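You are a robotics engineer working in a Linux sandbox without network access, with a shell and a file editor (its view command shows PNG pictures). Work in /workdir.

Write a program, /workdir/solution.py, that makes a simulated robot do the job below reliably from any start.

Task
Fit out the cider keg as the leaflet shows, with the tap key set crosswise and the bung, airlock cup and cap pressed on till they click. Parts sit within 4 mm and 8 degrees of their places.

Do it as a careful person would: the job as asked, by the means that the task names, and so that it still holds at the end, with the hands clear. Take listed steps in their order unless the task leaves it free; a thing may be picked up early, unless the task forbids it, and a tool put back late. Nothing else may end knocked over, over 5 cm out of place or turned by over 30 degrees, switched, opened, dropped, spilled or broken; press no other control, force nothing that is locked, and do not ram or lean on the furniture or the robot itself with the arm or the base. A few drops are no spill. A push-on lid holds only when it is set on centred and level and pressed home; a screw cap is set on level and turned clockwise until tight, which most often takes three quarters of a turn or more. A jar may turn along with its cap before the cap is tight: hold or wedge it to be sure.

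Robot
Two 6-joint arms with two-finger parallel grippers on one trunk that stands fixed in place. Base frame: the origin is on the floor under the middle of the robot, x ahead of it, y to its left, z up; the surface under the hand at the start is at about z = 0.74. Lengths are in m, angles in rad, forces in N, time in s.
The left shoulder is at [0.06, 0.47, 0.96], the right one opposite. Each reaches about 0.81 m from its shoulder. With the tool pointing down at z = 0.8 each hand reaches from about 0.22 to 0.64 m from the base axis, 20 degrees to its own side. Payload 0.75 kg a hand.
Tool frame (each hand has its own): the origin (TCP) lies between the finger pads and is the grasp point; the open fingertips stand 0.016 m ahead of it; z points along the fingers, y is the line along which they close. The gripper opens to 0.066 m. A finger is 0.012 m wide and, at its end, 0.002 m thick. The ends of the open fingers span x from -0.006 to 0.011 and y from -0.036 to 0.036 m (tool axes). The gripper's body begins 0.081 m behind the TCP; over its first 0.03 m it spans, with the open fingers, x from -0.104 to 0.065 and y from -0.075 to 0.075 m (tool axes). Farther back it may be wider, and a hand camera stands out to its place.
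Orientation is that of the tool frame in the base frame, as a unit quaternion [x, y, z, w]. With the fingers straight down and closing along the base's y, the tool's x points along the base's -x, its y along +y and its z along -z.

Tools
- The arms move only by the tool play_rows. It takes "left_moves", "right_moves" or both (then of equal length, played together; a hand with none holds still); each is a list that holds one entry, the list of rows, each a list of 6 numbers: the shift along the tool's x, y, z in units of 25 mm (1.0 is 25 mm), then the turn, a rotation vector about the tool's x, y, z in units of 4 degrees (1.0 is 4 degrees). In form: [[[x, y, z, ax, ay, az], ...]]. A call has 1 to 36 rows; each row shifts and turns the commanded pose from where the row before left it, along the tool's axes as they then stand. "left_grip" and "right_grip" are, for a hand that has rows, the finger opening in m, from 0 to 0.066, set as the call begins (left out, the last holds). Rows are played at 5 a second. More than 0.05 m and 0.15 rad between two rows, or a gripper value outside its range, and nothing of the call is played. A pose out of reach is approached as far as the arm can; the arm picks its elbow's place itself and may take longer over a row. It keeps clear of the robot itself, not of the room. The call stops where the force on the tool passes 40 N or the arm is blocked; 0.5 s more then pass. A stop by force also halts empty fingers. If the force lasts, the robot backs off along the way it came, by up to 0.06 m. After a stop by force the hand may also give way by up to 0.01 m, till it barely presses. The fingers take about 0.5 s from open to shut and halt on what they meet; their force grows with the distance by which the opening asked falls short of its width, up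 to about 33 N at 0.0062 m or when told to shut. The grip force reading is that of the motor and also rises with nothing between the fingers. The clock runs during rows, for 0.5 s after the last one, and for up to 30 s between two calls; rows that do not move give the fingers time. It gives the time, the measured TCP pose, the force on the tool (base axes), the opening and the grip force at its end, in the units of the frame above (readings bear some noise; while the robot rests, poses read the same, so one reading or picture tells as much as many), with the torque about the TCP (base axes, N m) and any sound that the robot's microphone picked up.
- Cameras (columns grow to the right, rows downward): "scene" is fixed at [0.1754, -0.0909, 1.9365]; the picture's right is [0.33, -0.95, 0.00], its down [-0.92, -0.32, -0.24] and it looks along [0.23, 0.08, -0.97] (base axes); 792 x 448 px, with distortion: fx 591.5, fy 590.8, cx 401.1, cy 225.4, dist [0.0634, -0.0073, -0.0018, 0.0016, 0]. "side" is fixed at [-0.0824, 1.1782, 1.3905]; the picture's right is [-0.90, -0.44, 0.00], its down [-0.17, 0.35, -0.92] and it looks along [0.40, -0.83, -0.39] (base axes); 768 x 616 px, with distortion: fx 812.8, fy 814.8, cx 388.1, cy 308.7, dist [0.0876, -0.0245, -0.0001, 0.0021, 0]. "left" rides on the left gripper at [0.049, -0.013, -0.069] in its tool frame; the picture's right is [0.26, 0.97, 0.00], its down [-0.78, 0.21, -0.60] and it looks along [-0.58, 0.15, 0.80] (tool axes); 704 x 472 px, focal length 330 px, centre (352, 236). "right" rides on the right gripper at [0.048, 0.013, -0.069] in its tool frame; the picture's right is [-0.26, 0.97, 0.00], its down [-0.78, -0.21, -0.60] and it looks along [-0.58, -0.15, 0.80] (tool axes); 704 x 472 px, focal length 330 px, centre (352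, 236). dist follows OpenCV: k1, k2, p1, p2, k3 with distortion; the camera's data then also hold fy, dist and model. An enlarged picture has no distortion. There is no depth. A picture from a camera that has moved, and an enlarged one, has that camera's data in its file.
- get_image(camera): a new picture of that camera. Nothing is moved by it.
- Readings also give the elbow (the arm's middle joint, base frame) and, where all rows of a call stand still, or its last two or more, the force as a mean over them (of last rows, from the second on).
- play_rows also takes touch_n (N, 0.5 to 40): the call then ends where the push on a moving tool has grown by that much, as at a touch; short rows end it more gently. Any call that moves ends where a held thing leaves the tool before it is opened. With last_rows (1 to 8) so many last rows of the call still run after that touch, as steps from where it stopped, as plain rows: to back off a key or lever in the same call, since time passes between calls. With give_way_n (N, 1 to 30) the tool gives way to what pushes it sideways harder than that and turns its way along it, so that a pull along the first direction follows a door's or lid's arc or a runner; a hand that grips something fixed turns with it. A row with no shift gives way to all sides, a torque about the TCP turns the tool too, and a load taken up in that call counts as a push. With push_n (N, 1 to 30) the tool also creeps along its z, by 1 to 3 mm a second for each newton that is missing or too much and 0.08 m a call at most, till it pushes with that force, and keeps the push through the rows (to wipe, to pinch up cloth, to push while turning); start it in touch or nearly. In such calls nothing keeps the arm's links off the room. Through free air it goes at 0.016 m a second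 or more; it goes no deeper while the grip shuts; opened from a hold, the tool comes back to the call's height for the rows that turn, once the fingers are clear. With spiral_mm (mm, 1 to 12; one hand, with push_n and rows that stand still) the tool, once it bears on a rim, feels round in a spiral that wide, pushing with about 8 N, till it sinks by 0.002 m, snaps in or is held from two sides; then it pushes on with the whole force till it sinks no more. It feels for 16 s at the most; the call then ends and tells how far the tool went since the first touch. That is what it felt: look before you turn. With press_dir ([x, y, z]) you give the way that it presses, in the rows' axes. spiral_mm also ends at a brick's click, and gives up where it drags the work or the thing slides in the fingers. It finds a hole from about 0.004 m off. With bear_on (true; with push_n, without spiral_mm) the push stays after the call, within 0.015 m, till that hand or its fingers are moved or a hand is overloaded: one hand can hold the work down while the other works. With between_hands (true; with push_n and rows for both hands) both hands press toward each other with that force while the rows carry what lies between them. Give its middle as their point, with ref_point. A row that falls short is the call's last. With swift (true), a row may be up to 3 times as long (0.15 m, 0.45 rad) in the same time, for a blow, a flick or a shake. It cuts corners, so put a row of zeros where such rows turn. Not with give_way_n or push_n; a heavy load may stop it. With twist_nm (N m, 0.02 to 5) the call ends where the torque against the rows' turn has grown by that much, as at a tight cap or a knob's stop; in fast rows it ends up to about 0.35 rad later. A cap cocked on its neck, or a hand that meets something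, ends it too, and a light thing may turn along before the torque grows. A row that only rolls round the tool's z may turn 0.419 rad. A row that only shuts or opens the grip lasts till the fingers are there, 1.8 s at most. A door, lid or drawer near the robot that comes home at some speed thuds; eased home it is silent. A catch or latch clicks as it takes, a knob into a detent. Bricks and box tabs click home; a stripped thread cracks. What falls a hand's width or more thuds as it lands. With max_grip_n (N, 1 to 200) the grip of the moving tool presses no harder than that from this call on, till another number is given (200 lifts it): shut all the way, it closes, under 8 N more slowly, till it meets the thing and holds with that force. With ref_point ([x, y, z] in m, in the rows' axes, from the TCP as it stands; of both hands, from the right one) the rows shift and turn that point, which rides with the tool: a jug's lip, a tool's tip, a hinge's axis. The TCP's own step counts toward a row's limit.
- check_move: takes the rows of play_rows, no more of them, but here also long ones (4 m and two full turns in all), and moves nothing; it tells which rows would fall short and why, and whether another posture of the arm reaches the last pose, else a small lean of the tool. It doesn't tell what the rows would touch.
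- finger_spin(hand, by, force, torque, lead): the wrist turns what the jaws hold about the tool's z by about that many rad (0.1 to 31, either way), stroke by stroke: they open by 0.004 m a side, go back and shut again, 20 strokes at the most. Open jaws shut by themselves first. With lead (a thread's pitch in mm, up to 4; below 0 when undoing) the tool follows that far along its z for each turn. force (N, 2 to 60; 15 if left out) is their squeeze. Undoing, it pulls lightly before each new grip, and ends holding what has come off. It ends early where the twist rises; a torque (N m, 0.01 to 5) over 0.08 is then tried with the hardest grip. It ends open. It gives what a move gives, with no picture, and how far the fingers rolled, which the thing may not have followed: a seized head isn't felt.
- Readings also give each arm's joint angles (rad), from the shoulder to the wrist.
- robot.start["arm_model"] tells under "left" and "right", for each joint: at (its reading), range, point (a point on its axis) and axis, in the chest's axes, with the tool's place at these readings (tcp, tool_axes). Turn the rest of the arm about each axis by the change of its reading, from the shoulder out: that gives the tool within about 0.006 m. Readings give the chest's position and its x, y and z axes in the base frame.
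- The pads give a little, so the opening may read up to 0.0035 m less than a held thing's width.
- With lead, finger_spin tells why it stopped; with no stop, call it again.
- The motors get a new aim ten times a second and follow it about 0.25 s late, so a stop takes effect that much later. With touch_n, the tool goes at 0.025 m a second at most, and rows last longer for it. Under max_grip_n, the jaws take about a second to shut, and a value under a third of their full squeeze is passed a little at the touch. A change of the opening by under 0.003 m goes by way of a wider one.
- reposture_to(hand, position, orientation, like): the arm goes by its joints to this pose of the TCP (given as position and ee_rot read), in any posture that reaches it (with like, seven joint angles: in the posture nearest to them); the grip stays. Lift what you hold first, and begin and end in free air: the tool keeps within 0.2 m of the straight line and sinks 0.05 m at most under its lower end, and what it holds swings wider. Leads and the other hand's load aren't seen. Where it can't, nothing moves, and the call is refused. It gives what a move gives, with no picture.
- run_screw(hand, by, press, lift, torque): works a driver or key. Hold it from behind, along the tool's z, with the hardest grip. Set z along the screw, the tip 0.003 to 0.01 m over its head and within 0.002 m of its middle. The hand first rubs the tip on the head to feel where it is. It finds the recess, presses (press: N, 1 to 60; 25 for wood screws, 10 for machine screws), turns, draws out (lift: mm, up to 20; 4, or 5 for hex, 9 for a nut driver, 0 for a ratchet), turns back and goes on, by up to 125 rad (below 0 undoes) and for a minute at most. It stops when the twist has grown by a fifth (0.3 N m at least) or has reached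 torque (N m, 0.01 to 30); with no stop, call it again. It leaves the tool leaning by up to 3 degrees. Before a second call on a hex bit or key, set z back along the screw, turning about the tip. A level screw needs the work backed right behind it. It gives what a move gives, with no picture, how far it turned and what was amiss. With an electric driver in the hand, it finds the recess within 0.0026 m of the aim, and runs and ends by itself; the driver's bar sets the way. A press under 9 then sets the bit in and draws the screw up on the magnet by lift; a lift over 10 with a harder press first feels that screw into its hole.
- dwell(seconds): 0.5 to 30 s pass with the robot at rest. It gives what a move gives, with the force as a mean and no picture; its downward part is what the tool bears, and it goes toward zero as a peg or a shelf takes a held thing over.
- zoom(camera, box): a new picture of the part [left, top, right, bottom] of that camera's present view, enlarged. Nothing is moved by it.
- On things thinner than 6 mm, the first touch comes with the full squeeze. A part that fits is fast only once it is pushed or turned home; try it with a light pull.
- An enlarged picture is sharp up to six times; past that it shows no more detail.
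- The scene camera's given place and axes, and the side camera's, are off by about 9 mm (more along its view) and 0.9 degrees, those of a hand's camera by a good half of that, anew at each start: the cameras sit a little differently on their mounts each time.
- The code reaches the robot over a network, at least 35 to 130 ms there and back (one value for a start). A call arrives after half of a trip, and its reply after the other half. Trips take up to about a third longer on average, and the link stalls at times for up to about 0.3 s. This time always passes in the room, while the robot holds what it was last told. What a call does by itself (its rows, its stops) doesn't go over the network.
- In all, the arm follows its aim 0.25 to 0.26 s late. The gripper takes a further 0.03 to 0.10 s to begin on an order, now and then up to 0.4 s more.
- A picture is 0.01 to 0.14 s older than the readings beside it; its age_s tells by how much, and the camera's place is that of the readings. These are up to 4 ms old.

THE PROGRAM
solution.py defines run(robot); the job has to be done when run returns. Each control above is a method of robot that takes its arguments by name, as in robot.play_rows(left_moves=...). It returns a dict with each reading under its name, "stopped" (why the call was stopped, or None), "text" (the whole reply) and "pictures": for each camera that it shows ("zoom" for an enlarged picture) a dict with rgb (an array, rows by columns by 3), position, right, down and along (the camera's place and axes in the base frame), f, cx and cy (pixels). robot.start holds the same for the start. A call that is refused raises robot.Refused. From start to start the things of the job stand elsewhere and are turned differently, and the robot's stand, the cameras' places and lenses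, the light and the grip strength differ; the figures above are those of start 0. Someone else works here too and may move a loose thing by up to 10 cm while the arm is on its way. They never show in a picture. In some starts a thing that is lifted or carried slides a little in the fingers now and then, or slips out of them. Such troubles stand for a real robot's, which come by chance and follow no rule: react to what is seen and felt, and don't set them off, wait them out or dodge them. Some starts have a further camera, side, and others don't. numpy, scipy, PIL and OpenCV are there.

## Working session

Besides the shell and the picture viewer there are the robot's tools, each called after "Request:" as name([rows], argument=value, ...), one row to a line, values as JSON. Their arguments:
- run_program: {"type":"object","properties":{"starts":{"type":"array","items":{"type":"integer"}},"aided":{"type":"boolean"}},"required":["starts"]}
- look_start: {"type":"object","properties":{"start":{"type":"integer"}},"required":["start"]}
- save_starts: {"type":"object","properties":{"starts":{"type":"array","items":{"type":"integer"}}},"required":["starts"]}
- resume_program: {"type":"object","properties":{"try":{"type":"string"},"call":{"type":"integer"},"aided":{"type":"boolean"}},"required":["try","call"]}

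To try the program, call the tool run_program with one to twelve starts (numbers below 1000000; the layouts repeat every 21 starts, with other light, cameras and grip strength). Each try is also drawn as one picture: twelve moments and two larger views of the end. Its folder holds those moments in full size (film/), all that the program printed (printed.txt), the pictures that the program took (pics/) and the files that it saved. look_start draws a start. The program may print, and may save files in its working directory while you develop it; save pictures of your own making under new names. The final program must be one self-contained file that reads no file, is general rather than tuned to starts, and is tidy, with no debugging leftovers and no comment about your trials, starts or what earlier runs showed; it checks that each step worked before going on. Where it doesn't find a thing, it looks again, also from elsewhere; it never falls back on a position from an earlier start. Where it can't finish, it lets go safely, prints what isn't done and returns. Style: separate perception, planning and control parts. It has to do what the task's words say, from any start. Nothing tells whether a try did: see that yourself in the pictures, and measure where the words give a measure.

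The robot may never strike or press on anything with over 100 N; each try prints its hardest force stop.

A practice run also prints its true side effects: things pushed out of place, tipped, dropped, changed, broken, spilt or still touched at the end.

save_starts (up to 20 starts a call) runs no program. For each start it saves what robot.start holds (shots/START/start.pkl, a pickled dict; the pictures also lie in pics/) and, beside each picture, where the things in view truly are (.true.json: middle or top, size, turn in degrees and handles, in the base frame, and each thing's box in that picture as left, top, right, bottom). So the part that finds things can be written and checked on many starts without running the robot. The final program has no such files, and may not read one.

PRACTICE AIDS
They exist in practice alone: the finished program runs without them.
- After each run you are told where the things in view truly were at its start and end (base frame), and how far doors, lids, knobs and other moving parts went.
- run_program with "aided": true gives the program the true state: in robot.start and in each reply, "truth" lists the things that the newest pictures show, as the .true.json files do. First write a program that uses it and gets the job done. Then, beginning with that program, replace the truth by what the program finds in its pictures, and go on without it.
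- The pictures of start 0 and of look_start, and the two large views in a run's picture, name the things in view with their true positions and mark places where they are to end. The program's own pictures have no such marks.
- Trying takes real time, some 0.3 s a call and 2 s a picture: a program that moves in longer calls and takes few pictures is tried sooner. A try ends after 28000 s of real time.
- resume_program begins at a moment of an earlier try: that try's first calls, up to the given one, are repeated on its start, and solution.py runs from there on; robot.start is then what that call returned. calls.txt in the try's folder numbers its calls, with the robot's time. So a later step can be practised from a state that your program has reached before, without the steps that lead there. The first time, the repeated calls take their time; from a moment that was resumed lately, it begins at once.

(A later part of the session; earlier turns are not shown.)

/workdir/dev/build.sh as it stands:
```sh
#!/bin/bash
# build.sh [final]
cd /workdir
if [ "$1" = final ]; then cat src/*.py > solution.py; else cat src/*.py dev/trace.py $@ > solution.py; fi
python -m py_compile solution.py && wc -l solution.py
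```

```bash
cd /workdir; cat src/h_job.py
```

```text
# ======================================================================================
# The job
# ======================================================================================

SURVEY = ["keg", "leaflet", "tall block", "low block", "key", "bung", "cap", "bell", "thermometer", "cup"]
ATTEMPTS, ENTRY = 8, 8 * MM
PRESSES, TAPS = (6, 10, 14, 18, 22, 26), (4, 8, 12, 16, 20)

# How far a thing may be from where it is believed: after the fingers shut on it, after it
# was carried or pressed, after it was let go in its seat, and after it stood unwatched.
GRASPED = spread((1.0 * MM, 0.3 * MM, 1.0 * MM), (1.5 * DEG, 2.5 * DEG, 1.5 * DEG))
CARRIED = spread((2.0 * MM, 0.2 * MM, 2.0 * MM), (0.7 * DEG, 3 * DEG, 0.7 * DEG))
SEATED = spread((0.4 * MM, 0.4 * MM, 3 * MM), (1 * DEG, 1 * DEG, 3 * DEG))
LATCHED = spread((0.3 * MM, 0.3 * MM, 0.7 * MM), (0.5 * DEG, 0.5 * DEG, 3 * DEG))
TURNED = spread((1 * MM, 1 * MM, 0), (0, 0, 4 * DEG))
UNWATCHED = spread((0.5 * MM, 0.5 * MM, 0), (0, 0, 0.1 * DEG))


class Job:
    def __init__(self, robot):
        self.belief = Belief({side: Kinematics(side, robot.start) for side in SIDES})
        self.control = Control(robot, self.belief)
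        self.sight = Sight(robot, self.belief)
        self.planner = Planner(self.belief)
        self.refusal = robot.Refused
        self.held, self.shoved, self.taken, self.clicked, self.doubted = None, np.eye(4), set(), set(), set()

    # ----- getting about -----

    def travel(self, side, goal, wanted=35 * MM):
        path = None if goal is None else self.planner.path(side, goal, self.belief.opening[side], wanted)
        if path is None:
            raise Setback(f"there is no free way for the {side} arm")
        self.control.follow(side, path, FAST)

    def park(self, side):
        tool = pose((0.25, 0.62 * SIDES[side], 1.08), leaning(0.6 * SIDES[side], 0))
        if np.linalg.norm(self.belief[side][:3, 3] - tool[:3, 3]) > 0.05:
            self.travel(side, self.belief.arms[side].joints(tool))

    def park_both(self):
        for side in SIDES:
            self.park(side)

    def set_fingers(self, side, opening):
        """Opens or shuts an empty hand, elsewhere if there is no room for that here."""
        if self.planner.elbow_room(side, opening) < 8 * MM:
            self.park(side)
        self.control.grip(side, opening)

    def approach(self, side, tool_at, look, last):
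        """Brings the tool in along tool_at(distance), looking again at each stage."""
        distances = np.array([15, 35, 55, 80, 110]) * MM
        self.travel(side, self.planner.farthest_clear(side, [tool_at(distance) for distance in distances]))
        for distance in (55 * MM, 20 * MM):
            if np.linalg.norm(self.belief[side][:3, 3] - tool_at(0)[:3, 3]) > distance + 10 * MM:
                look()
                self.control.line(side, tool_at(distance))
        look()
        self.control.settle(side, tool_at(last), 1.0 * MM)

    # ----- finding things -----

    def watch(self, side, name, later=()):
        """Brings an empty hand to where its camera sees a part well. False if there is no such place."""
        for posture in self.planner.watching(side, name, later):
            path = self.planner.path(side, posture, self.belief.opening[side], 50 * MM)
            if path is not None:
                self.control.follow(side, path, FAST)
                return True
        return False

    def inspect(self, name):
        """Looks for a part in its seat, with a hand's camera if one gets there. False if it isn't there."""
        seat = SEATS[name]
        if seat.base not in self.belief:
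            return False
        frames = [shifted(seat.frame, share * seat.depth * UP) @ turn
                  for share in (0, 0.4) for turn in (KEY_TURNS if name == "key" else KEY_TURNS[:1])]
        frames += [self.belief.value[name]] if self.on_seat(name) else []
        self.belief.put(name, seat.frame, ASKEW, seat.base)
        camera = next((side for side in SIDES if self.planner.load(side) is None and self.watch(side, name)), "scene")
        self.sight.measure(self.sight.view(camera), "keg")
        found = self.sight.search_on(camera, name, seat.base, frames, ASKEW + TURNED)
        self.park_both()
        return found

    def search(self, view, name):
        """Looks for a thing on the table, and for the key also in and on its block. False if it isn't there."""
        self.belief.drop(name)
        if name == "key":
            heights, doubt = ((0, 8, 16), IN_HOLE + ASKEW) if name in self.taken else ((0,), IN_HOLE)
            holes = np.vstack([shifted(KEY_HOLES, height * MM * UP) for height in heights])
            if self.sight.search_on(view.camera, name, "tall block", holes, doubt):
                return True
        return self.sight.search(view, name)

    def find(self, view, name):
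        """Looks for a thing anew; for a part that has been handled, also in its seat."""
        if self.on_seat(name):
            return self.inspect(name) or self.search(view, name)
        return self.search(view, name) or name in self.taken and self.inspect(name)

    def accounted_for(self, name):
        """Whether a thing is known to be in a hand, latched, or shut in under the cap."""
        return (name in self.clicked or name == "bell" and "cap" in self.clicked
                or name in self.belief and self.belief.parent[name] in SIDES)

    def missing(self):
        return [name for name in SURVEY if name not in self.belief.value]

    def survey(self):
        """Parks the arms and makes sure of everything with the scene camera."""
        self.park_both()
        view = self.sight.view("scene")
        for name in SURVEY:
            if name in self.doubted or name in self.missing():
                self.find(view, name)
            elif name in self.belief and not self.accounted_for(name) and self.sight.check("scene", name) is False:
                self.find(view, name)
        self.doubted.clear()

    def search_by_hand(self):
        """Looks for what is missing with the hands' cameras, first where the scene camera can't see."""
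        points = np.mgrid[0.22:0.84:0.03, -0.6:0.61:0.03, 0:1].reshape(3, -1).T + (TABLE_Z + 20 * MM) * UP
        doubts = np.where(self.sight.in_view("scene", points, self.belief), 1.0, 10.0)
        for side in 3 * [side for side in SIDES if self.planner.load(side) is None]:
            if not self.missing():
                return
            odds = doubts * (points[:, 1] * SIDES[side] > -0.15)
            targets = self.planner.random.choice(points, 8, p=odds / odds.sum())
            postures = np.vstack([self.planner.viewpoints(side, point, (0.25, 0.4))[:60:10] for point in targets])
            if len(postures):
                seen = np.array([self.sight.in_view(side, points, self.belief.posed(side, joints)) for joints in postures])
                best = np.argmax(seen @ doubts)
                doubts[seen[best]] *= 0.1
                self.travel(side, postures[best], 50 * MM)
                view = self.sight.view(side)
                for name in self.missing():
                    self.search(view, name)
                self.park(side)

    def need(self, *names):
        for name in names:
            if name not in self.belief:
                raise Setback(f"the {name} is not to be seen")

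    def lose(self, name, complaint="is not where it was"):
        if not self.accounted_for(name):
            self.doubted.add(name)
            self.sight.refuted[name].append(apply(self.belief[name], SHAPES[name].middle))
        raise Setback(f"the {name} {complaint}")

    def glance(self, side, name):
        if self.sight.check(side, name) is False:
            self.belief.loosen(side, 0.04 * JOINT_ERRORS)
            if self.sight.check(side, name) is False:
                self.lose(name)

    def calibrate(self, side):
        """Learns the arm's errors from views of its own fingers and of the keg."""
        self.need("keg")
        mounted = self.sight.measure_fingers(self.sight.view(side))
        postures = self.planner.viewpoints(side, apply(self.belief["keg"], (0, 0, 0.12)), (0.24, 0.4))
        if not len(postures):
            raise Setback(f"the {side} hand can't look at the keg")
        for count in range(5):
            self.travel(side, self.planner.least_known(side, postures, "keg") if count else postures[0], 50 * MM)
            view = self.sight.view(side)
            mounted = mounted or self.sight.measure_fingers(view)
            if not self.sight.measure(view, "keg"):
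                raise Setback("the keg is not where it was")
        self.park(side)
        if not mounted:
            raise Setback(f"the {side} camera doesn't show its fingers")

    # ----- bringing things within reach -----

    def shove_keg(self, trouble):
        """Pushes the keg with the fingertips if that lessens trouble(planner, straying). False if it doesn't."""
        belief, home = self.belief, self.belief["keg"] @ inverse(self.shoved)
        choice = self.planner.shoving(lambda planner: trouble(planner, straying(inverse(home) @ planner.belief["keg"])))
        side = choice.side
        if side is None:
            return False
        self.park(other(side))
        self.set_fingers(side, 0)
        self.approach(side, lambda back: backed(belief["keg"] @ choice.frame, back), lambda: self.glance(side, "keg"), 0)
        belief.value["keg"] = belief["keg"] @ choice.move
        self.shoved = self.shoved @ choice.move
        self.doubted.add("keg")
        self.control.drag(side, belief["keg"] @ choice.frame)
        self.control.relax(side)
        self.control.line(side, backed(belief[side], STAND_OFF))
        self.survey()
        self.need("keg")
        self.shoved = inverse(home) @ belief["keg"]
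        return True

    def turn_key(self):
        """Turns the key in its block if it can then be taken with a better grip."""
        choice, belief = self.planner.key_turning(), self.belief
        side = choice.side
        if side is None:
            return
        self.park(other(side))
        self.close_on("key", choice, lambda: self.glance(side, "key"))
        held = inverse(belief["key"]) @ belief[side]
        belief.loosen("key", TURNED)
        self.control.line(side, belief["key"] @ choice.move @ held, GENTLE, free=False)
        self.control.relax(side)
        turn = heading_of(inverse(belief["key"]) @ belief[side] @ inverse(held))
        belief.value["key"] = belief.value["key"] @ pose(rotation=rot_about(2, turn))
        self.control.grip(side, choice.opening)
        self.control.line(side, backed(belief[side], STAND_OFF))
        self.glance(side, "key")

    def bring_in_reach(self, name):
        if self.planner.propped("thermometer") and self.planner.picking("thermometer").side:
            self.pick("thermometer")
            self.set_down()
        for _ in range(3):
            self.need(name)
            if self.planner.in_reach(name):
                break
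            if not self.shove_keg(lambda planner, stray: planner.picking(name).cost + stray + 5 * (stray > 1)):
                break
        self.need(name)
        if self.belief.parent[name] == "tall block" and self.belief[name][2, 2] > 0.9:
            self.turn_key()

    def put_keg_back(self):
        for _ in range(3):
            if straying(self.shoved) <= 1 or not self.shove_keg(lambda planner, stray: 10 * stray):
                break

    # ----- taking a part -----

    def close_on(self, name, choice, look):
        side = choice.side
        self.set_fingers(side, choice.opening)
        self.approach(side, lambda back: backed(self.belief[name] @ choice.frame, back), look, 0)
        if abs(self.control.grip(side, 0) - choice.grip.width + 1.5 * MM) > 4.5 * MM:
            raise Setback(f"the fingers missed the {name}")

    def grasp(self, name, choice):
        side, belief = choice.side, self.belief
        self.close_on(name, choice, lambda: self.glance(side, name))
        held = inverse(belief[side]) @ belief[name]
        belief.put(name, shifted(held, [0, -(held @ choice.frame)[1, 3], 0]), np.zeros((6, 6)), side)
        belief.loosen(name, GRASPED, PAD)
        self.held = choice
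        self.taken.add(name)

    def pick(self, name):
        choice = self.planner.picking(name)
        if choice.grip is None:
            self.lose(name, "can't be taken")
        side = choice.side
        self.park(other(side))
        rise = LIFT + (SEATS[name].depth if self.belief.parent[name] else 0)
        self.grasp(name, choice)
        self.control.line(side, shifted(self.belief[side], rise * UP))
        self.sight.track(side, name)

    def pass_over(self, name):
        giver, width = self.held.side, self.held.grip.width
        offer, choice = self.planner.meeting(name, giver, width)
        if choice is None:
            raise Setback(f"the {name} can't be handed over")
        self.travel(giver, self.belief.arms[giver].joints(offer))
        self.control.relax(giver)
        self.belief.loosen(name, CARRIED, PAD)
        self.grasp(name, choice)
        self.control.grip(giver, min(width + 2 * ROOMS[1], WIDEST))
        self.control.line(giver, backed(self.belief[giver], STAND_OFF))
        self.sight.track(choice.side, name)

    def set_down(self):
        """Puts the part in the hand on a free spot of the table."""
        side, name = self.held.side, self.planner.load(self.held.side)
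        choice = self.planner.setting_down(side, name, self.held.grip.width)
        if choice.side is None:
            raise Setback(f"there is no room to put the {name} down")
        self.park(other(side))
        self.approach(side, lambda above: shifted(choice.frame, above * UP), lambda: self.sight.track(side, name), 0)
        self.held = None
        self.belief.put(name, self.belief[name], ASKEW)
        self.doubted.add(name)
        self.control.grip(side, choice.opening)
        self.control.line(side, backed(self.belief[side], STAND_OFF))
        self.survey()

    # ----- fitting a part -----

    def look(self, side, name):
        """Measures the keg, the part's seat and the part."""
        if self.planner.load(side) == name:
            self.belief.loosen(name, CARRIED, PAD)
        unseen = self.sight.confirm(side, list(dict.fromkeys(("keg", SEATS[name].base, name))))
        if "keg" in unseen:
            self.lose("keg")
        if name in unseen and name not in self.clicked and not self.sight.track(side, name):
            self.lose(name)

    def offset(self, name):
        """A part's pose in the frame of its seat."""
        return inverse(self.belief[SEATS[name].base] @ SEATS[name].frame) @ self.belief[name]

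    def on_seat(self, name):
        return name in SEATS and name in self.belief and self.belief.parent[name] == SEATS[name].base

    def seated(self, name):
        """Whether a part is in its seat, with at most the pressing left to do."""
        if not self.on_seat(name):
            return False
        offset = self.offset(name)
        highest = SEATS[name].depth + 2 * MM if SEATS[name].clicks else 3 * MM
        turned = name == "key" and abs(np.sin(heading_of(offset))) > np.sin(5.5 * DEG)
        return (np.hypot(*offset[:2, 3]) < 3 * MM and offset[2, 3] < highest and not turned
                and angle_between(offset[:3, 2], UP) < 6 * DEG)

    def done(self, name):
        return name in self.clicked if SEATS[name].clicks else self.seated(name)

    def line_up(self, side, name, tool_at):
        """Brings a part just over its seat, with the other hand's camera watching."""
        last = tool_at(SEATS[name].fall - SEATS[name].depth)
        self.park(other(side))
        self.belief.loosen("keg", UNWATCHED)
        self.approach(side, tool_at, lambda: self.look(side, name), 15 * MM)
        for again in (False, True):
            if not again or self.sight.unsure(name, "keg"):
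                if self.watch(other(side), name, (last, backed(last, STAND_OFF))):
                    self.look(side, name)

    def sunk(self, side, name, depth):
        """Whether the part in a hand is seen to be so far into its seat."""
        self.look(side, name)
        return self.offset(name)[2, 3] < SEATS[name].depth - depth

    def enter(self, side, name, tool_at):
        """Lowers a part's end into the mouth of its seat, and tries again if it stops on the rim."""
        way = SEATS[name].depth - SEATS[name].fall
        for _ in range(3):
            self.control.settle(side, tool_at(4 * MM), 1 * MM)
            self.control.line(side, tool_at(-min(ENTRY, way)), GENTLE, free=False)
            if way < ENTRY or self.sunk(side, name, 2 * MM):
                return
            self.control.line(side, tool_at(14 * MM), free=False)
            self.look(side, name)
        raise Setback(f"the {name} doesn't go in")

    def insert(self, name, choice):
        side, seat, belief, control = choice.side, SEATS[name], self.belief, self.control
        spin, way = choice.frame @ belief.value[name], seat.depth - seat.fall

        def tool_at(above):
            return shifted(belief[seat.base] @ seat.frame @ spin @ inverse(belief.value[name]),
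                           (seat.depth + above) * UP)

        self.line_up(side, name, tool_at)
        snaps, thuds = control.snaps, control.thuds
        self.enter(side, name, tool_at)
        with contextlib.suppress(Setback):
            if way > ENTRY and control.snaps == snaps:
                control.line(side, tool_at(-way), GENTLE, free=False)
            if not seat.fall and control.snaps == snaps:
                control.push(side, belief[name][:3, 3], PRESSES if seat.clicks else PRESSES[:1])
        if not seat.fall:
            control.relax(side)
        if way > ENTRY and control.snaps == snaps and not self.sunk(side, name, 0.3 * seat.depth):
            raise Setback(f"the {name} is stuck")
        self.held, opening = None, self.planner.parting(side, name, self.held.grip)
        self.take_as_seated(name, SEATED)
        self.let_go(side, name, opening, snaps)
        if control.thuds > thuds:
            belief.drop(name)
            raise Setback(f"the {name} has fallen")
        self.look(side, name)

    def let_go(self, side, name, opening, snaps):
        self.control.grip(side, opening)
        self.note_click(name, snaps)
        self.control.line(side, backed(self.belief[side], STAND_OFF))

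    def take_as_seated(self, name, doubt):
        turn = pose(rotation=rot_about(2, heading_of(self.offset(name))))
        self.belief.put(name, SEATS[name].frame @ turn, doubt, SEATS[name].base)

    def note_click(self, name, snaps):
        """Credits the part with a catch that was heard since the count of snaps stood so."""
        heard = self.control.snaps > snaps or self.control.snaps - self.control.pops > len(self.clicked)
        if heard and SEATS[name].clicks and name not in self.clicked:
            self.clicked.add(name)
            self.take_as_seated(name, LATCHED)

    def tap(self, name):
        """Presses a part home with the fingertips."""
        choice, belief = self.planner.tapping(name), self.belief
        side, snaps = choice.side, self.control.snaps
        if side is None:
            raise Setback(f"no hand can press the {name}")
        self.park(other(side))
        self.set_fingers(side, 0)
        self.approach(side, lambda above: shifted(belief[name] @ choice.frame, above * UP),
                      lambda: self.look(side, name), 0)
        for force in TAPS:
            if self.control.snaps == snaps:
                self.control.settle(side, belief[name] @ choice.frame, 2 * MM)
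                self.control.tap(side, belief[name][2, 3] + SHAPES[name].high[2] + 0.8 * MM, force)
        self.note_click(name, snaps)
        self.control.line(side, shifted(belief[side], 25 * MM * UP))

    def press(self, name):
        """Grips a part that is in its seat and presses it home."""
        choice = self.planner.holding(name)
        side, snaps = choice.side, self.control.snaps
        if side is None:
            raise Setback(f"no hand can press the {name}")
        self.park(other(side))
        self.close_on(name, choice, lambda: self.look(side, name))
        with contextlib.suppress(Setback):
            if self.control.snaps == snaps:
                self.control.push(side, self.belief[name][:3, 3], PRESSES[:3] if name in self.clicked else PRESSES)
        self.control.relax(side)
        self.let_go(side, name, choice.opening, snaps)

    def any_loose(self):
        return self.control.snaps - self.control.pops < len(self.clicked)

    def secure(self):
        """Presses home again what was heard to come loose; it is most often the lowest catch."""
        for name in ("bung", "cup", "bung", "cap", "bung"):
            if name in self.clicked and self.any_loose():
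                (self.press if SEATS[name].hold else self.tap)(name)
        if self.any_loose():
            raise Setback("a part has come loose")

    def fit(self, name):
        seat = SEATS[name]
        if self.held and self.planner.load(self.held.side) != name:
            self.set_down()
        self.need("keg", seat.base)
        if self.on_seat(name) and not self.seated(name):
            self.inspect(name)
        if not self.seated(name):
            if self.held is None:
                self.secure()
                self.bring_in_reach(name)
                self.pick(name)
            self.insert(name, self.ready_grip(name))
            if not self.seated(name):
                raise Setback(f"the {name} doesn't sit right")
        if not self.done(name):
            self.secure()
            (self.tap if seat.fall else self.press)(name)
            if not self.done(name):
                self.lose(name, "doesn't click")

    def ready_grip(self, name):
        """Passes the part between the hands till one of them can fit it."""
        for _ in range(4):
            side, grip = self.held.side, self.held.grip
            choice = self.planner.fitting(side, name, inverse(self.belief.value[name]), grip.width)
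            if grip.fits and np.isfinite(choice.cost):
                return choice
            self.pass_over(name)
        raise Setback(f"no hand can fit the {name}")

    # ----- the whole job -----

    def fit_all(self, names):
        """Fits those of the parts that aren't in place, and makes sure that all of them then are."""
        for name in names:
            if not self.done(name):
                self.fit(name)
        self.need("keg")
        self.put_keg_back()
        self.secure()
        self.survey()
        if self.any_loose() or not all(map(self.done, names)):
            raise Setback("a part is no longer in its place")

    def get_clear(self):
        """Draws both hands back from whatever they touch."""
        belief, control = self.belief, self.control
        if self.held and belief.opening[self.held.side] < self.held.grip.width - 4.5 * MM:
            belief.drop(self.planner.load(self.held.side))
            self.held = None
        for side in sorted(SIDES, key=lambda side: self.planner.load(side) is not None):
            if self.planner.load(side) is None:
                control.grip(side, min(belief.opening[side] + 2 * ROOMS[1], WIDEST))
            for _ in range(3):
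                if self.planner.elbow_room(side, belief.opening[side]) < 25 * MM:
                    with contextlib.suppress(Setback):
                        control.line(side, shifted(belief[side], 30 * MM * UP) if self.planner.load(side)
                                     else backed(belief[side], 30 * MM), free=False)

    def attempt(self, step, *arguments):
        """Does a step. After a setback it looks afresh; after every third, it also takes the part anew."""
        for setbacks in range(ATTEMPTS):
            try:
                if setbacks:
                    self.get_clear()
                    self.survey()
                    if self.held and setbacks % 3 == 0:
                        self.set_down()
                    self.search_by_hand()
                return step(*arguments)
            except (Setback, self.refusal) as setback:
                print("Setback:", setback)
        raise Setback("too many setbacks")

    def work(self):
        self.attempt(self.survey)
        for side in SIDES:
            self.attempt(self.calibrate, side)
        self.attempt(self.search_by_hand)
        for count in range(1, len(PARTS) + 1):
            self.attempt(self.fit_all, PARTS[:count])

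    def give_up(self, reason):
        """Sets down what is held, gets the hands clear and tells what isn't done."""
        for _ in range(3):
            with contextlib.suppress(Setback, self.refusal):
                self.get_clear()
                if self.held:
                    self.set_down()
                self.park_both()
                break
        undone = [f"the {name} is not fitted" for name in PARTS if not self.done(name)]
        print(f"Not finished ({reason}):", "; ".join(undone + ["a catch is loose"] * self.any_loose()))


def run(robot):
    job = Job(robot)
    try:
        job.work()
    except Exception as reason:
        job.give_up(reason)
```

```bash
cd /workdir; cat src/g_control.py; cat dev/sim.py | head -60
```

```text
# ======================================================================================
# Control: moving soft arms that have friction in their joints
# ======================================================================================

# Each joint's friction and the droop under the arm's weight (rad): a fixed part, and parts
# for each metre that the hand lies out from the shoulder and from the elbow.
SLACK = np.array([[2.7, 5, 5.2, 2.6, 3, 2.5], [0, 32, 0, 0, 0, 0], [0, 0, 6, 0, 0, 0]]) * 1e-3
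DROOP = np.array([[0, -2.4, 1, 0, 0, 0], [0, 57, 0, 0, 0, 0], [0, 0, 14, 0, 0, 0]]) * 1e-3
STIFFNESS = np.array([75, 190, 400, 18, 65, 18])
FAST, SLOW, GENTLE = 32 * MM, 10 * MM, 4 * MM
MOST_ROWS, HARDEST_PUSH = 36, 33
SHOULDER = np.arange(6) == 1


class Setback(Exception):
    """A step did not work out."""


def rows_through(tools):
    """The rows that lead the tool through the poses; long steps are split."""
    rows = []
    for start, end in zip(tools, tools[1:]):
        step = step_between(np.eye(4), inverse(start) @ end)
        count = 1 + int(max(np.linalg.norm(step[:3]) / 0.048, np.linalg.norm(step[3:]) / 0.145))
        for done in range(count):
            shift = rot(-step[3:] * done / count) @ step[:3]
            rows.append((np.r_[shift / (25 * MM), step[3:] / (4 * DEG)] / count).tolist())
    return rows


def levers(arm, joints):
    elbow, wrist, tool, _ = arm.chain(joints)
    hand = wrist + 0.06 * tool[..., :3, 2]
    lengths = [np.linalg.norm((hand - pivot)[..., :2], axis=-1) for pivot in (arm.shoulder, elbow)]
    return np.stack([np.ones_like(lengths[0]), *lengths], -1)


def paced(arm, path, pace):
    """Postures along a path, one for each row, that start and end softly."""
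    tools = arm.tool(path)
    shifts = np.linalg.norm(np.diff(tools[:, :3, 3], axis=0), axis=1)
    turns = np.maximum(Rotation.from_matrix(inverse(tools[:-1])[:, :3, :3] @ tools[1:, :3, :3]).magnitude(),
                       np.abs(np.diff(path, axis=0)).max(1))
    gone = np.r_[0, np.cumsum(np.maximum(shifts, 0.27 * turns) + 1e-9)]
    count = int(gone[-1] / pace) + 3
    speeds = np.minimum(np.minimum(np.arange(1, count + 1) / 2, np.arange(count, 0, -1) / 3), 1)
    marks = np.cumsum(speeds) / speeds.sum() * gone[-1]
    return np.stack([np.interp(marks, gone, column) for column in path.T], -1)


class Control:
    """Drives the arms and keeps the belief's readings up to date.

    A joint moves only once its aim leads it by its SLACK. The robot doesn't tell its aim, so
    that is reckoned from the rows and corrected by where the joints come to rest.
    snaps, pops and thuds count the catches heard to take, those heard to come loose, and falls.
    """

    def __init__(self, robot, belief):
        self.robot, self.belief = robot, belief
        self.snaps = self.pops = self.thuds = 0
        self.read(robot.start)
        self.aim = dict(belief.joints)

    def read(self, reply):
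        self.reply = reply
        for side in SIDES:
            self.belief.joints[side] = np.array(reply[side + "_joint angles"])[MOVING_JOINTS]
            self.belief.opening[side] = reply[side + "_finger_gap"]
        heard = str(reply.get("heard"))
        self.snaps += heard.count("snap") + heard.count("click")
        self.pops += heard.count("pop")
        self.thuds += heard.count("thud")

    def play(self, side, aims, **options):
        """Leads the arm's aim through the joint angles."""
        arm, joints = self.belief.arms[side], np.vstack([self.aim[side], aims])
        rows = rows_through(arm.tool(joints - levers(arm, joints) @ DROOP))
        for first in range(0, len(rows), MOST_ROWS):
            self.read(self.robot.play_rows(**{side + "_moves": [rows[first:first + MOST_ROWS]]}, **options))
            if self.reply["stopped"]:
                self.aim[side] = self.belief.joints[side] + levers(arm, self.belief.joints[side]) @ DROOP
                raise Setback(f"the {side} arm was stopped: {self.reply['stopped']}")
        self.aim[side] = aims[-1]

    def follow(self, side, path, pace, free=True):
        """Moves along a path of true joint angles; free is False where the hand may touch something."""
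        arm = self.belief.arms[side]
        last = expected = self.belief.joints[side]
        lead, aims, postures = self.aim[side] - last, [], paced(arm, path, pace) - self.belief.value[side]
        for joints, slack in zip(postures, levers(arm, postures) @ SLACK):
            lead = np.clip(lead + 8 * (joints - last), -slack, slack)
            aims.append(joints + lead)
            last, expected = joints, np.clip(expected, aims[-1] - slack, aims[-1] + slack)
        self.play(side, aims)
        size, surprise = min(np.abs(path[-1] - path[0]).max(), 1), self.belief.joints[side] - expected
        if free:
            self.aim[side] = self.aim[side] + surprise - np.clip((0.55 - 0.4 * size) * surprise, -0.003, 0.003)
        self.belief.loosen(side, np.eye(6) * (0.0006 * size) ** 2)

    def line(self, side, goal, pace=SLOW, free=True):
        """Moves the tool straight to a pose. Returns the step by which it fell short."""
        arm, start = self.belief.arms[side], self.belief[side]
        path = arm.joints(np.array([nudged(start, share * step_between(start, goal)) for share in np.linspace(0, 1, 13)]))
        if not arm.ease(path[1:]).min() > -0.05 or np.abs(np.diff(path, axis=0)).max() > 0.4:
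            raise Setback(f"the {side} arm doesn't reach")
        self.follow(side, path, pace, free)
        return step_between(self.belief[side], goal)

    def settle(self, side, goal, within, pace=SLOW):
        """Moves the tool to a pose through free air, till it is there to within a distance."""
        for upright in (0.5, 0.33, 0.25, 0.2, 0.2, 0.2):
            short = self.line(side, goal, pace)
            if np.linalg.norm(short[:3] * [1, 1, upright]) < within and np.linalg.norm(short[3:]) < 12 * within:
                return
        if np.linalg.norm(short[:3]) > 2 * within + 3 * MM:
            raise Setback(f"the {side} hand is held up")

    def drag(self, side, goal):
        """Moves a heavy thing; the hand aims past the goal by as much as it lags."""
        lag = np.zeros(6)
        for _ in range(3):
            self.line(side, nudged(goal, lag), GENTLE, free=False)
            short = step_between(self.belief[side], goal)
            if np.linalg.norm(short[:2]) < 6 * MM:
                break
            lag[:2] += 0.8 * short[:2]

    def yield_per_newton(self, side, point):
        """How far each joint's aim must lead for a point of the hand to bear down with one newton."""
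        jacobian = self.belief.arms[side].jacobian(self.belief.joints[side] + self.belief.value[side])
        return jacobian.T @ np.r_[-UP, np.cross(point - self.belief[side][:3, 3], -UP)] / STIFFNESS

    def push(self, side, point, forces):
        """Bears down at a point with each force in turn till a catch takes, then eases off."""
        snaps = self.snaps
        for force in forces:
            joints, give = self.belief.joints[side], force * self.yield_per_newton(side, point)
            slack = levers(self.belief.arms[side], joints) @ SLACK
            goal = joints + give + np.clip(3 * give, -slack, slack)
            self.play(side, np.linspace(self.aim[side], goal, 4)[[1, 2, 3, 3]])
            if self.snaps > snaps or np.linalg.norm(self.reply[side + "_contact_force"]) > HARDEST_PUSH:
                break

    def tap(self, side, level, force):
        """Lowers the fingertips on to a level face, presses with one short stroke and lifts them.

        Only the shoulder moves, so that they push straight down; the other joints are braced.
        The way down shows by how much its aim has to lead it.
        """
        arm, start = self.belief.arms[side], self.belief.joints[side]
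        slack, tip = SHOULDER * (levers(arm, start) @ SLACK), apply(self.belief[side], FINGERTIP)
        sink = SHOULDER / np.linalg.norm((tip - arm.shoulder)[:2])
        self.play(side, start + slack + np.outer([0, 0.5, 1], sink * max(tip[2] - level - 2.5 * MM, 1 * MM)))
        tip = apply(self.belief[side], FINGERTIP)
        touch = np.where(SHOULDER, self.aim[side] + sink * (tip[2] - level), self.belief.joints[side])
        stroke = touch + np.outer([0, 0.5, 1, 1], force * self.yield_per_newton(side, tip))
        self.play(side, [*stroke, start - slack - sink * 10 * MM])

    def relax(self, side):
        self.play(side, np.linspace(self.aim[side], self.belief.joints[side], 3)[1:])

    def grip(self, side, opening):
        """Opens or shuts the fingers. Returns the gap that is left."""
        self.play(side, [self.aim[side]], **{side + "_grip": float(opening)})
        return self.belief.opening[side]
exec(open('/workdir/dev/dbg.py').read()); exec(open('/workdir/dev/fake.py').read())
import traceback
class Ideal(Control):
    def __init__(s,job): s.job=job; s.belief=job.belief; s.snaps=s.pops=s.thuds=0; s.worst=1; s.n=0
    def follow(s,side,path,pace,free=True,**k):
        s.belief.joints[side]=path[-1]-s.belief.value[side]; s.n+=1
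    def push(s,*a,**k): s.snaps+=SEATS[s.job._n].clicks
    def tap(s,*a): s.snaps+=1
    def relax(s,*a): pass
    def force(s,*a): return 0
    def grip(s,side,o,*a):
        s.belief.opening[side]=o if o>0 else (s.job._w if s.job._w else 0)-1.5*MM; return s.belief.opening[side]
class Blind(Sight):
    def __init__(s,B): s.belief=B
    def view(s,*a): return None
    def measure(s,*a): return True
    def check(s,*a): return True
    def measure_fingers(s,*a): return True
    def confirm(s,*a): return []
    def track(s,*a): return True
    def unsure(s,*a): return False
def simulate(n,tweak=None):
    R,B,S=solved_world(n); J=Job.__new__(Job); J.belief=B; J.planner=Planner(B); J.sight=Blind(B); J.control=Ideal(J); J.held=None; J.shoved=np.eye(4); J.taken=set(); J.doubted=set(); J.clicked=set(); J._w=0.0015; J.__dict__.update(getattr(Job,'_sim',{}))
    if tweak: tweak(B)
    row=[]; g=J.grasp
    def grasp(name,c): J._w=c.grip.width; J._n=name; row.append(name[:3]+' '+gdesc(c)); return g(name,c)
    w=J.watch
    def watch(side,name,*a):
        t=time.time(); out=w(side,name,*a); v=B[side+' camera'][:3,3]-B[name][:3,3]
        row.append('W%d d%.0f e%.0f %.0fs'%(out,np.linalg.norm(v)*1e3,np.arcsin(unit(v)[2])/DEG,time.time()-t)); return out
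    J.watch=watch
    co=J.close_on; J.survey=lambda: None; B.drop=lambda n: None
    for meth in ('shoving','key_turning'):
        def wrapped(*a,old=getattr(J.planner,meth),meth=meth):
            c=old(*a)
            if c.side: row.append('%s %s %s %.0f c%.1f'%(meth.upper(),c.side[0],(c.move[:2,3]*1e3).round(0),heading_of(c.move)/DEG,c.cost))
            return c
        setattr(J.planner,meth,wrapped)
    def close_on(name,c,look): J._w=c.grip.width; co(name,c,look); J._w=0.0015
    J.close_on=close_on; J.grasp=grasp; t=time.time()
    try:
        for side in SIDES: J.calibrate(side)
        for name in PARTS:
            try: J.fit(name)
            except Setback as e:
                row.append('!!'+str(e)); J.held=None; B.put(name,SEATS[name].frame,SEATED,SEATS[name].base)
                for side in SIDES: B.joints[side]=B.arms[side].joints(pose((0.25,0.62*SIDES[side],1.08),leaning(0.6*SIDES[side],0)))
        J.press('bung'); J.press('cup')
        for side in SIDES: J.park(side)
    except Exception as e: row.append(traceback.format_exc()[-400:])
    print(n,'%.0fs'%(time.time()-t),' | '.join(row),flush=True); return J
if __name__=='__main__':
    for n in eval(sys.argv[1]): simulate(n)
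```

```bash
cd /workdir; dev/build.sh && timeout 500 python dev/sim.py "[0]"
```

```text
2472 solution.py
0 11s key L x0 z40 w44 p15 o66 c1.1 | W1 d405 e40 0s | the L x0 z25 w6 p155 o28 c9.0 | the R x0 z70 w40 p60 o62 c1.9 | W1 d346 e55 0s | bun L x0 z30 w36 p30 o58 c0.5 | W1 d319 e33 0s | cup R x0 z58 w36 p50 o58 c0.8 | W1 d265 e43 0s | bel R x0 z41 w22 p55 o44 c1.3 | W1 d263 e46 0s | cap R x0 z17 w42 p50 o64 c1.1 | W1 d331 e47 0s
```

Request:
run_program(starts=[100,101,102,103,104,105,106,107,108,109,110,111], aided=false)

```text
start 100: the program ran to its end; ended at 582 s after 442 calls; force stops 0; side effects: none; picture: runs/050_start100/film.png
truly, at the start (base frame, m): oak keg middle [0.504, -0.028, 0.831], turned 19.0 degrees; tap key middle [0.649, 0.212, 0.811], turned -129.0 degrees; dial thermometer middle [0.412, 0.325, 0.778], turned -157.0 degrees; airlock bell middle [0.335, -0.342, 0.763], turned 86.0 degrees; bored bung middle [0.481, 0.152, 0.755], turned 161.0 degrees; airlock cup middle [0.446, -0.225, 0.779], turned 14.0 degrees; airlock cap middle [0.513, -0.336, 0.753], turned 125.0 degrees; low fitting block middle [0.59, -0.25, 0.754], turned -90.0 degrees
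truly, at the end (base frame, m): oak keg middle [0.504, -0.028, 0.831], turned 19.0 degrees; tap key middle [0.612, 0.01, 0.815], turned 109.0 degrees; dial thermometer middle [0.43, -0.054, 0.901], turned -61.0 degrees; airlock bell middle [0.478, -0.036, 0.973], turned -175.0 degrees; bored bung middle [0.478, -0.037, 0.918], turned -118.0 degrees; airlock cup middle [0.478, -0.037, 0.951], turned -30.0 degrees; airlock cap middle [0.479, -0.037, 0.99], turned -140.0 degrees
#120 Setback: the left arm was stopped: stopped in row 9 (left hand): the held thing left the tool; the commanded pose is now the measured one
#277 Setback: the cup is stuck
real 992 s cpu 38 s calls 442 pics 223

start 101: the program ran to its end; ended at 611 s after 409 calls; force stops 0; side effects: none; picture: runs/050_start101/film.png
truly, at the start (base frame, m): oak keg middle [0.553, -0.054, 0.831], turned -102.0 degrees; tap key middle [0.602, 0.168, 0.811], turned -104.0 degrees; dial thermometer middle [0.548, 0.364, 0.778], turned -24.0 degrees; airlock bell middle [0.4, -0.085, 0.763], turned -156.0 degrees; bored bung middle [0.363, 0.164, 0.755], turned 159.0 degrees; airlock cup middle [0.324, -0.34, 0.779], turned 164.0 degrees; airlock cap middle [0.302, -0.199, 0.753], turned -76.0 degrees; tall fitting block middle [0.61, 0.2, 0.776], turned -104.0 degrees; low fitting block middle [0.54, -0.25, 0.754], turned -90.0 degrees
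truly, at the end (base frame, m): oak keg middle [0.553, -0.054, 0.831], turned -102.0 degrees; tap key middle [0.528, -0.166, 0.815], turned -12.0 degrees; dial thermometer middle [0.569, 0.023, 0.901], turned -116.0 degrees; airlock bell middle [0.558, -0.028, 0.973], turned -109.0 degrees; bored bung middle [0.558, -0.028, 0.918], turned 142.0 degrees; airlock cup middle [0.558, -0.028, 0.951], turned 81.0 degrees; airlock cap middle [0.558, -0.028, 0.99], turned 167.0 degrees
real 1071 s cpu 34 s calls 409 pics 202

start 102: the program ran to its end; ended at 573 s after 441 calls; force stops 0; side effects: none; picture: runs/050_start102/film.png
truly, at the start (base frame, m): oak keg middle [0.473, 0.039, 0.831], turned 24.0 degrees; tap key middle [0.487, 0.299, 0.811], turned -120.0 degrees; dial thermometer middle [0.572, 0.368, 0.79], turned -20.0 degrees; airlock bell middle [0.367, -0.12, 0.763], turned 30.0 degrees; bored bung middle [0.676, 0.158, 0.755], turned 66.0 degrees; airlock cup middle [0.382, -0.177, 0.779], turned -10.0 degrees; airlock cap middle [0.51, -0.284, 0.753], turned 0.0 degrees; low fitting block middle [0.54, -0.2, 0.754], turned -90.0 degrees; tall fitting block middle [0.503, 0.328, 0.776], turned -120.0 degrees
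truly, at the end (base frame, m): oak keg middle [0.473, 0.039, 0.831], turned 24.0 degrees; tap key middle [0.578, 0.085, 0.815], turned 114.0 degrees; dial thermometer middle [0.401, 0.007, 0.901], turned -66.0 degrees; airlock bell middle [0.45, 0.026, 0.973], turned -40.0 degrees; bored bung middle [0.448, 0.028, 0.918], turned 108.0 degrees; airlock cup middle [0.448, 0.028, 0.951], turned -95.0 degrees; airlock cap middle [0.448, 0.028, 0.99], turned -38.0 degrees
real 970 s cpu 29 s calls 441 pics 215

start 103: the program ran to its end; ended at 546 s after 408 calls; force stops 0; side effects: none; picture: runs/050_start103/film.png
truly, at the start (base frame, m): oak keg middle [0.503, 0.04, 0.831], turned -13.0 degrees; tap key middle [0.576, 0.255, 0.811], turned -67.0 degrees; dial thermometer middle [0.7, 0.395, 0.778], turned -25.0 degrees; airlock bell middle [0.595, -0.326, 0.763], turned -19.0 degrees; bored bung middle [0.455, 0.212, 0.755], turned 16.0 degrees; airlock cup middle [0.641, -0.112, 0.779], turned -137.0 degrees; airlock cap middle [0.525, -0.328, 0.753], turned 72.0 degrees; tall fitting block middle [0.563, 0.286, 0.776], turned -67.0 degrees; low fitting block middle [0.54, -0.2, 0.754], turned -90.0 degrees
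truly, at the end (base frame, m): oak keg middle [0.495, 0.018, 0.831], turned 13.0 degrees; tap key middle [0.606, 0.043, 0.815], turned -76.0 degrees; dial thermometer middle [0.418, 0.0, 0.901], turned 79.0 degrees; airlock bell middle [0.467, 0.013, 0.973], turned 64.0 degrees; bored bung middle [0.468, 0.012, 0.918], turned -33.0 degrees; airlock cup middle [0.468, 0.012, 0.951], turned -103.0 degrees; airlock cap middle [0.469, 0.012, 0.99], turned 174.0 degrees
real 933 s cpu 40 s calls 408 pics 204

start 104: the program ran to its end; ended at 522 s after 403 calls; force stops 0; side effects: none; picture: runs/050_start104/film.png
truly, at the start (base frame, m): oak keg middle [0.323, -0.066, 0.831], turned 99.0 degrees; tap key middle [0.573, 0.155, 0.811], turned -104.0 degrees; dial thermometer middle [0.476, 0.46, 0.778], turned 50.0 degrees; airlock bell middle [0.459, -0.416, 0.763], turned -95.0 degrees; bored bung middle [0.447, 0.214, 0.755], turned 170.0 degrees; airlock cup middle [0.474, 0.094, 0.779], turned -160.0 degrees; airlock cap middle [0.568, -0.033, 0.753], turned 132.0 degrees; tall fitting block middle [0.581, 0.187, 0.776], turned -104.0 degrees; low fitting block middle [0.54, -0.25, 0.754], turned -90.0 degrees
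truly, at the end (base frame, m): oak keg middle [0.323, -0.066, 0.831], turned 99.0 degrees; tap key middle [0.305, 0.047, 0.815], turned -170.0 degrees; dial thermometer middle [0.336, -0.144, 0.901], turned -171.0 degrees; airlock bell middle [0.33, -0.092, 0.973], turned 24.0 degrees; bored bung middle [0.328, -0.093, 0.918], turned 77.0 degrees; airlock cup middle [0.328, -0.093, 0.951], turned 138.0 degrees; airlock cap middle [0.327, -0.092, 0.99], turned 102.0 degrees
#234 Setback: the cup is stuck
real 924 s cpu 31 s calls 403 pics 209

start 105: the program ran to its end; ended at 522 s after 380 calls; force stops 0; side effects: none; picture: runs/050_start105/film.png
truly, at the start (base frame, m): oak keg middle [0.424, 0.105, 0.831], turned -160.0 degrees; tap key middle [0.545, 0.334, 0.811], turned -112.0 degrees; dial thermometer middle [0.291, 0.416, 0.778], turned -178.0 degrees; airlock bell middle [0.446, -0.281, 0.763], turned 42.0 degrees; bored bung middle [0.403, 0.336, 0.755], turned -109.0 degrees; airlock cup middle [0.323, -0.269, 0.779], turned -42.0 degrees; airlock cap middle [0.434, -0.351, 0.753], turned -129.0 degrees; tall fitting block middle [0.557, 0.364, 0.776], turned -112.0 degrees; low fitting block middle [0.54, -0.2, 0.754], turned -90.0 degrees
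truly, at the end (base frame, m): oak keg middle [0.424, 0.105, 0.831], turned -160.0 degrees; tap key middle [0.316, 0.065, 0.815], turned -69.0 degrees; dial thermometer middle [0.498, 0.132, 0.901], turned 39.0 degrees; airlock bell middle [0.45, 0.113, 0.973], turned 172.0 degrees; bored bung middle [0.45, 0.114, 0.918], turned 176.0 degrees; airlock cup middle [0.45, 0.114, 0.951], turned -109.0 degrees; airlock cap middle [0.449, 0.115, 0.99], turned 0.0 degrees
real 945 s cpu 29 s calls 380 pics 192

start 106: the program ran to its end; ended at 582 s after 424 calls; force stops 0; side effects: none; picture: runs/050_start106/film.png
truly, at the start (base frame, m): oak keg middle [0.389, 0.052, 0.831], turned -133.0 degrees; tap key middle [0.619, 0.217, 0.811], turned -115.0 degrees; dial thermometer middle [0.656, 0.155, 0.778], turned 153.0 degrees; airlock bell middle [0.573, -0.348, 0.763], turned 146.0 degrees; bored bung middle [0.393, 0.358, 0.755], turned 50.0 degrees; airlock cup middle [0.626, 0.025, 0.779], turned -132.0 degrees; airlock cap middle [0.457, -0.339, 0.753], turned -56.0 degrees; low fitting block middle [0.54, -0.2, 0.754], turned -90.0 degrees; tall fitting block middle [0.633, 0.247, 0.776], turned -115.0 degrees
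truly, at the end (base frame, m): oak keg middle [0.389, 0.052, 0.831], turned -133.0 degrees; tap key middle [0.31, -0.031, 0.815], turned -44.0 degrees; dial thermometer middle [0.443, 0.11, 0.901], turned -164.0 degrees; airlock bell middle [0.407, 0.072, 0.973], turned 132.0 degrees; bored bung middle [0.407, 0.072, 0.918], turned -5.0 degrees; airlock cup middle [0.407, 0.072, 0.951], turned -74.0 degrees; airlock cap middle [0.408, 0.073, 0.99], turned -109.0 degrees
#109 Setback: the thermometer can't be taken
#122 Setback: the thermometer can't be taken
real 1017 s cpu 79 s calls 424 pics 224

start 107: the program ran to its end; ended at 463 s after 366 calls; force stops 0; side effects: none; picture: runs/050_start107/film.png
truly, at the start (base frame, m): oak keg middle [0.47, -0.101, 0.831], turned 52.0 degrees; tap key middle [0.638, 0.147, 0.811], turned -64.0 degrees; dial thermometer middle [0.476, 0.417, 0.778], turned -38.0 degrees; airlock bell middle [0.456, -0.295, 0.763], turned -92.0 degrees; bored bung middle [0.427, 0.088, 0.755], turned -91.0 degrees; airlock cup middle [0.588, -0.422, 0.779], turned 28.0 degrees; airlock cap middle [0.379, -0.354, 0.753], turned 96.0 degrees
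truly, at the end (base frame, m): oak keg middle [0.47, -0.101, 0.831], turned 52.0 degrees; tap key middle [0.54, -0.01, 0.815], turned -38.0 degrees; dial thermometer middle [0.422, -0.163, 0.901], turned -141.0 degrees; airlock bell middle [0.453, -0.123, 0.973], turned -141.0 degrees; bored bung middle [0.453, -0.123, 0.918], turned -63.0 degrees; airlock cup middle [0.453, -0.123, 0.951], turned 19.0 degrees; airlock cap middle [0.453, -0.123, 0.99], turned 37.0 degrees
real 808 s cpu 28 s calls 366 pics 187

start 108: the program ran to its end; ended at 515 s after 393 calls; force stops 0; side effects: none; picture: runs/050_start108/film.png
truly, at the start (base frame, m): oak keg middle [0.382, 0.025, 0.831], turned 103.0 degrees; tap key middle [0.579, 0.273, 0.811], turned -97.0 degrees; dial thermometer middle [0.605, 0.214, 0.778], turned -75.0 degrees; airlock bell middle [0.555, -0.126, 0.763], turned 78.0 degrees; bored bung middle [0.397, 0.309, 0.755], turned -70.0 degrees; airlock cup middle [0.554, -0.074, 0.779], turned -13.0 degrees; airlock cap middle [0.54, -0.419, 0.753], turned 30.0 degrees; low fitting block middle [0.54, -0.25, 0.754], turned -90.0 degrees; tall fitting block middle [0.583, 0.306, 0.776], turned -97.0 degrees; leaflet middle [0.737, -0.187, 0.873], turned -102.0 degrees
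truly, at the end (base frame, m): oak keg middle [0.382, 0.025, 0.831], turned 103.0 degrees; tap key middle [0.356, 0.137, 0.815], turned -167.0 degrees; dial thermometer middle [0.399, -0.052, 0.901], turned 165.0 degrees; airlock bell middle [0.388, -0.001, 0.973], turned 61.0 degrees; bored bung middle [0.388, -0.002, 0.918], turned -177.0 degrees; airlock cup middle [0.388, -0.002, 0.951], turned -30.0 degrees; airlock cap middle [0.388, -0.001, 0.99], turned 131.0 degrees
#91 Setback: the thermometer is not where it was
real 882 s cpu 32 s calls 393 pics 200

start 109: the program ran to its end; ended at 545 s after 404 calls; force stops 0; side effects: none; picture: runs/050_start109/film.png
truly, at the start (base frame, m): oak keg middle [0.421, -0.026, 0.831], turned -13.0 degrees; tap key middle [0.536, 0.133, 0.811], turned -88.0 degrees; dial thermometer middle [0.347, 0.213, 0.778], turned 114.0 degrees; airlock bell middle [0.638, -0.097, 0.763], turned 5.0 degrees; bored bung middle [0.69, 0.22, 0.755], turned 104.0 degrees; airlock cup middle [0.592, -0.393, 0.779], turned -5.0 degrees; airlock cap middle [0.403, -0.236, 0.753], turned -53.0 degrees; tall fitting block middle [0.535, 0.166, 0.776], turned -88.0 degrees; low fitting block middle [0.54, -0.3, 0.754], turned -90.0 degrees
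truly, at the end (base frame, m): oak keg middle [0.421, -0.026, 0.831], turned -13.0 degrees; tap key middle [0.532, -0.051, 0.815], turned -104.0 degrees; dial thermometer middle [0.343, -0.008, 0.901], turned -30.0 degrees; airlock bell middle [0.395, -0.02, 0.973], turned 32.0 degrees; bored bung middle [0.394, -0.02, 0.918], turned 92.0 degrees; airlock cup middle [0.394, -0.02, 0.951], turned 91.0 degrees; airlock cap middle [0.394, -0.02, 0.99], turned 45.0 degrees
real 938 s cpu 36 s calls 404 pics 196

start 110: the program ran to its end; ended at 514 s after 377 calls; force stops 0; side effects: none; picture: runs/050_start110/film.png
truly, at the start (base frame, m): oak keg middle [0.37, -0.064, 0.831], turned 3.0 degrees; tap key middle [0.626, 0.135, 0.811], turned -93.0 degrees; dial thermometer middle [0.343, 0.226, 0.778], turned -76.0 degrees; airlock bell middle [0.501, 0.127, 0.763], turned -32.0 degrees; bored bung middle [0.473, 0.281, 0.755], turned -10.0 degrees; airlock cup middle [0.494, -0.185, 0.779], turned 8.0 degrees; airlock cap middle [0.372, -0.249, 0.753], turned 27.0 degrees; tall fitting block middle [0.627, 0.168, 0.776], turned -93.0 degrees; low fitting block middle [0.54, -0.3, 0.754], turned -90.0 degrees
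truly, at the end (base frame, m): oak keg middle [0.37, -0.064, 0.831], turned 3.0 degrees; tap key middle [0.484, -0.058, 0.815], turned -86.0 degrees; dial thermometer middle [0.291, -0.067, 0.901], turned -141.0 degrees; airlock bell middle [0.342, -0.064, 0.973], turned -18.0 degrees; bored bung middle [0.342, -0.065, 0.918], turned -76.0 degrees; airlock cup middle [0.342, -0.065, 0.951], turned -19.0 degrees; airlock cap middle [0.342, -0.065, 0.99], turned -58.0 degrees
real 921 s cpu 35 s calls 377 pics 191

start 111: the program ran to its end; ended at 507 s after 381 calls; force stops 0; side effects: none; picture: runs/050_start111/film.png
truly, at the start (base frame, m): oak keg middle [0.383, -0.084, 0.831], turned -6.0 degrees; tap key middle [0.546, 0.287, 0.811], turned -74.0 degrees; dial thermometer middle [0.365, 0.322, 0.778], turned -133.0 degrees; airlock bell middle [0.589, -0.106, 0.763], turned -64.0 degrees; bored bung middle [0.601, 0.108, 0.755], turned 83.0 degrees; airlock cup middle [0.585, -0.417, 0.779], turned 128.0 degrees; airlock cap middle [0.411, -0.267, 0.753], turned 26.0 degrees; tall fitting block middle [0.537, 0.318, 0.776], turned -74.0 degrees
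truly, at the end (base frame, m): oak keg middle [0.384, -0.085, 0.831], turned -5.0 degrees; tap key middle [0.498, -0.096, 0.815], turned -98.0 degrees; dial thermometer middle [0.306, -0.077, 0.901], turned -135.0 degrees; airlock bell middle [0.357, -0.082, 0.973], turned -69.0 degrees; bored bung middle [0.357, -0.082, 0.918], turned 77.0 degrees; airlock cup middle [0.357, -0.082, 0.951], turned -138.0 degrees; airlock cap middle [0.357, -0.082, 0.99], turned -30.0 degrees
real 918 s cpu 36 s calls 381 pics 187
```

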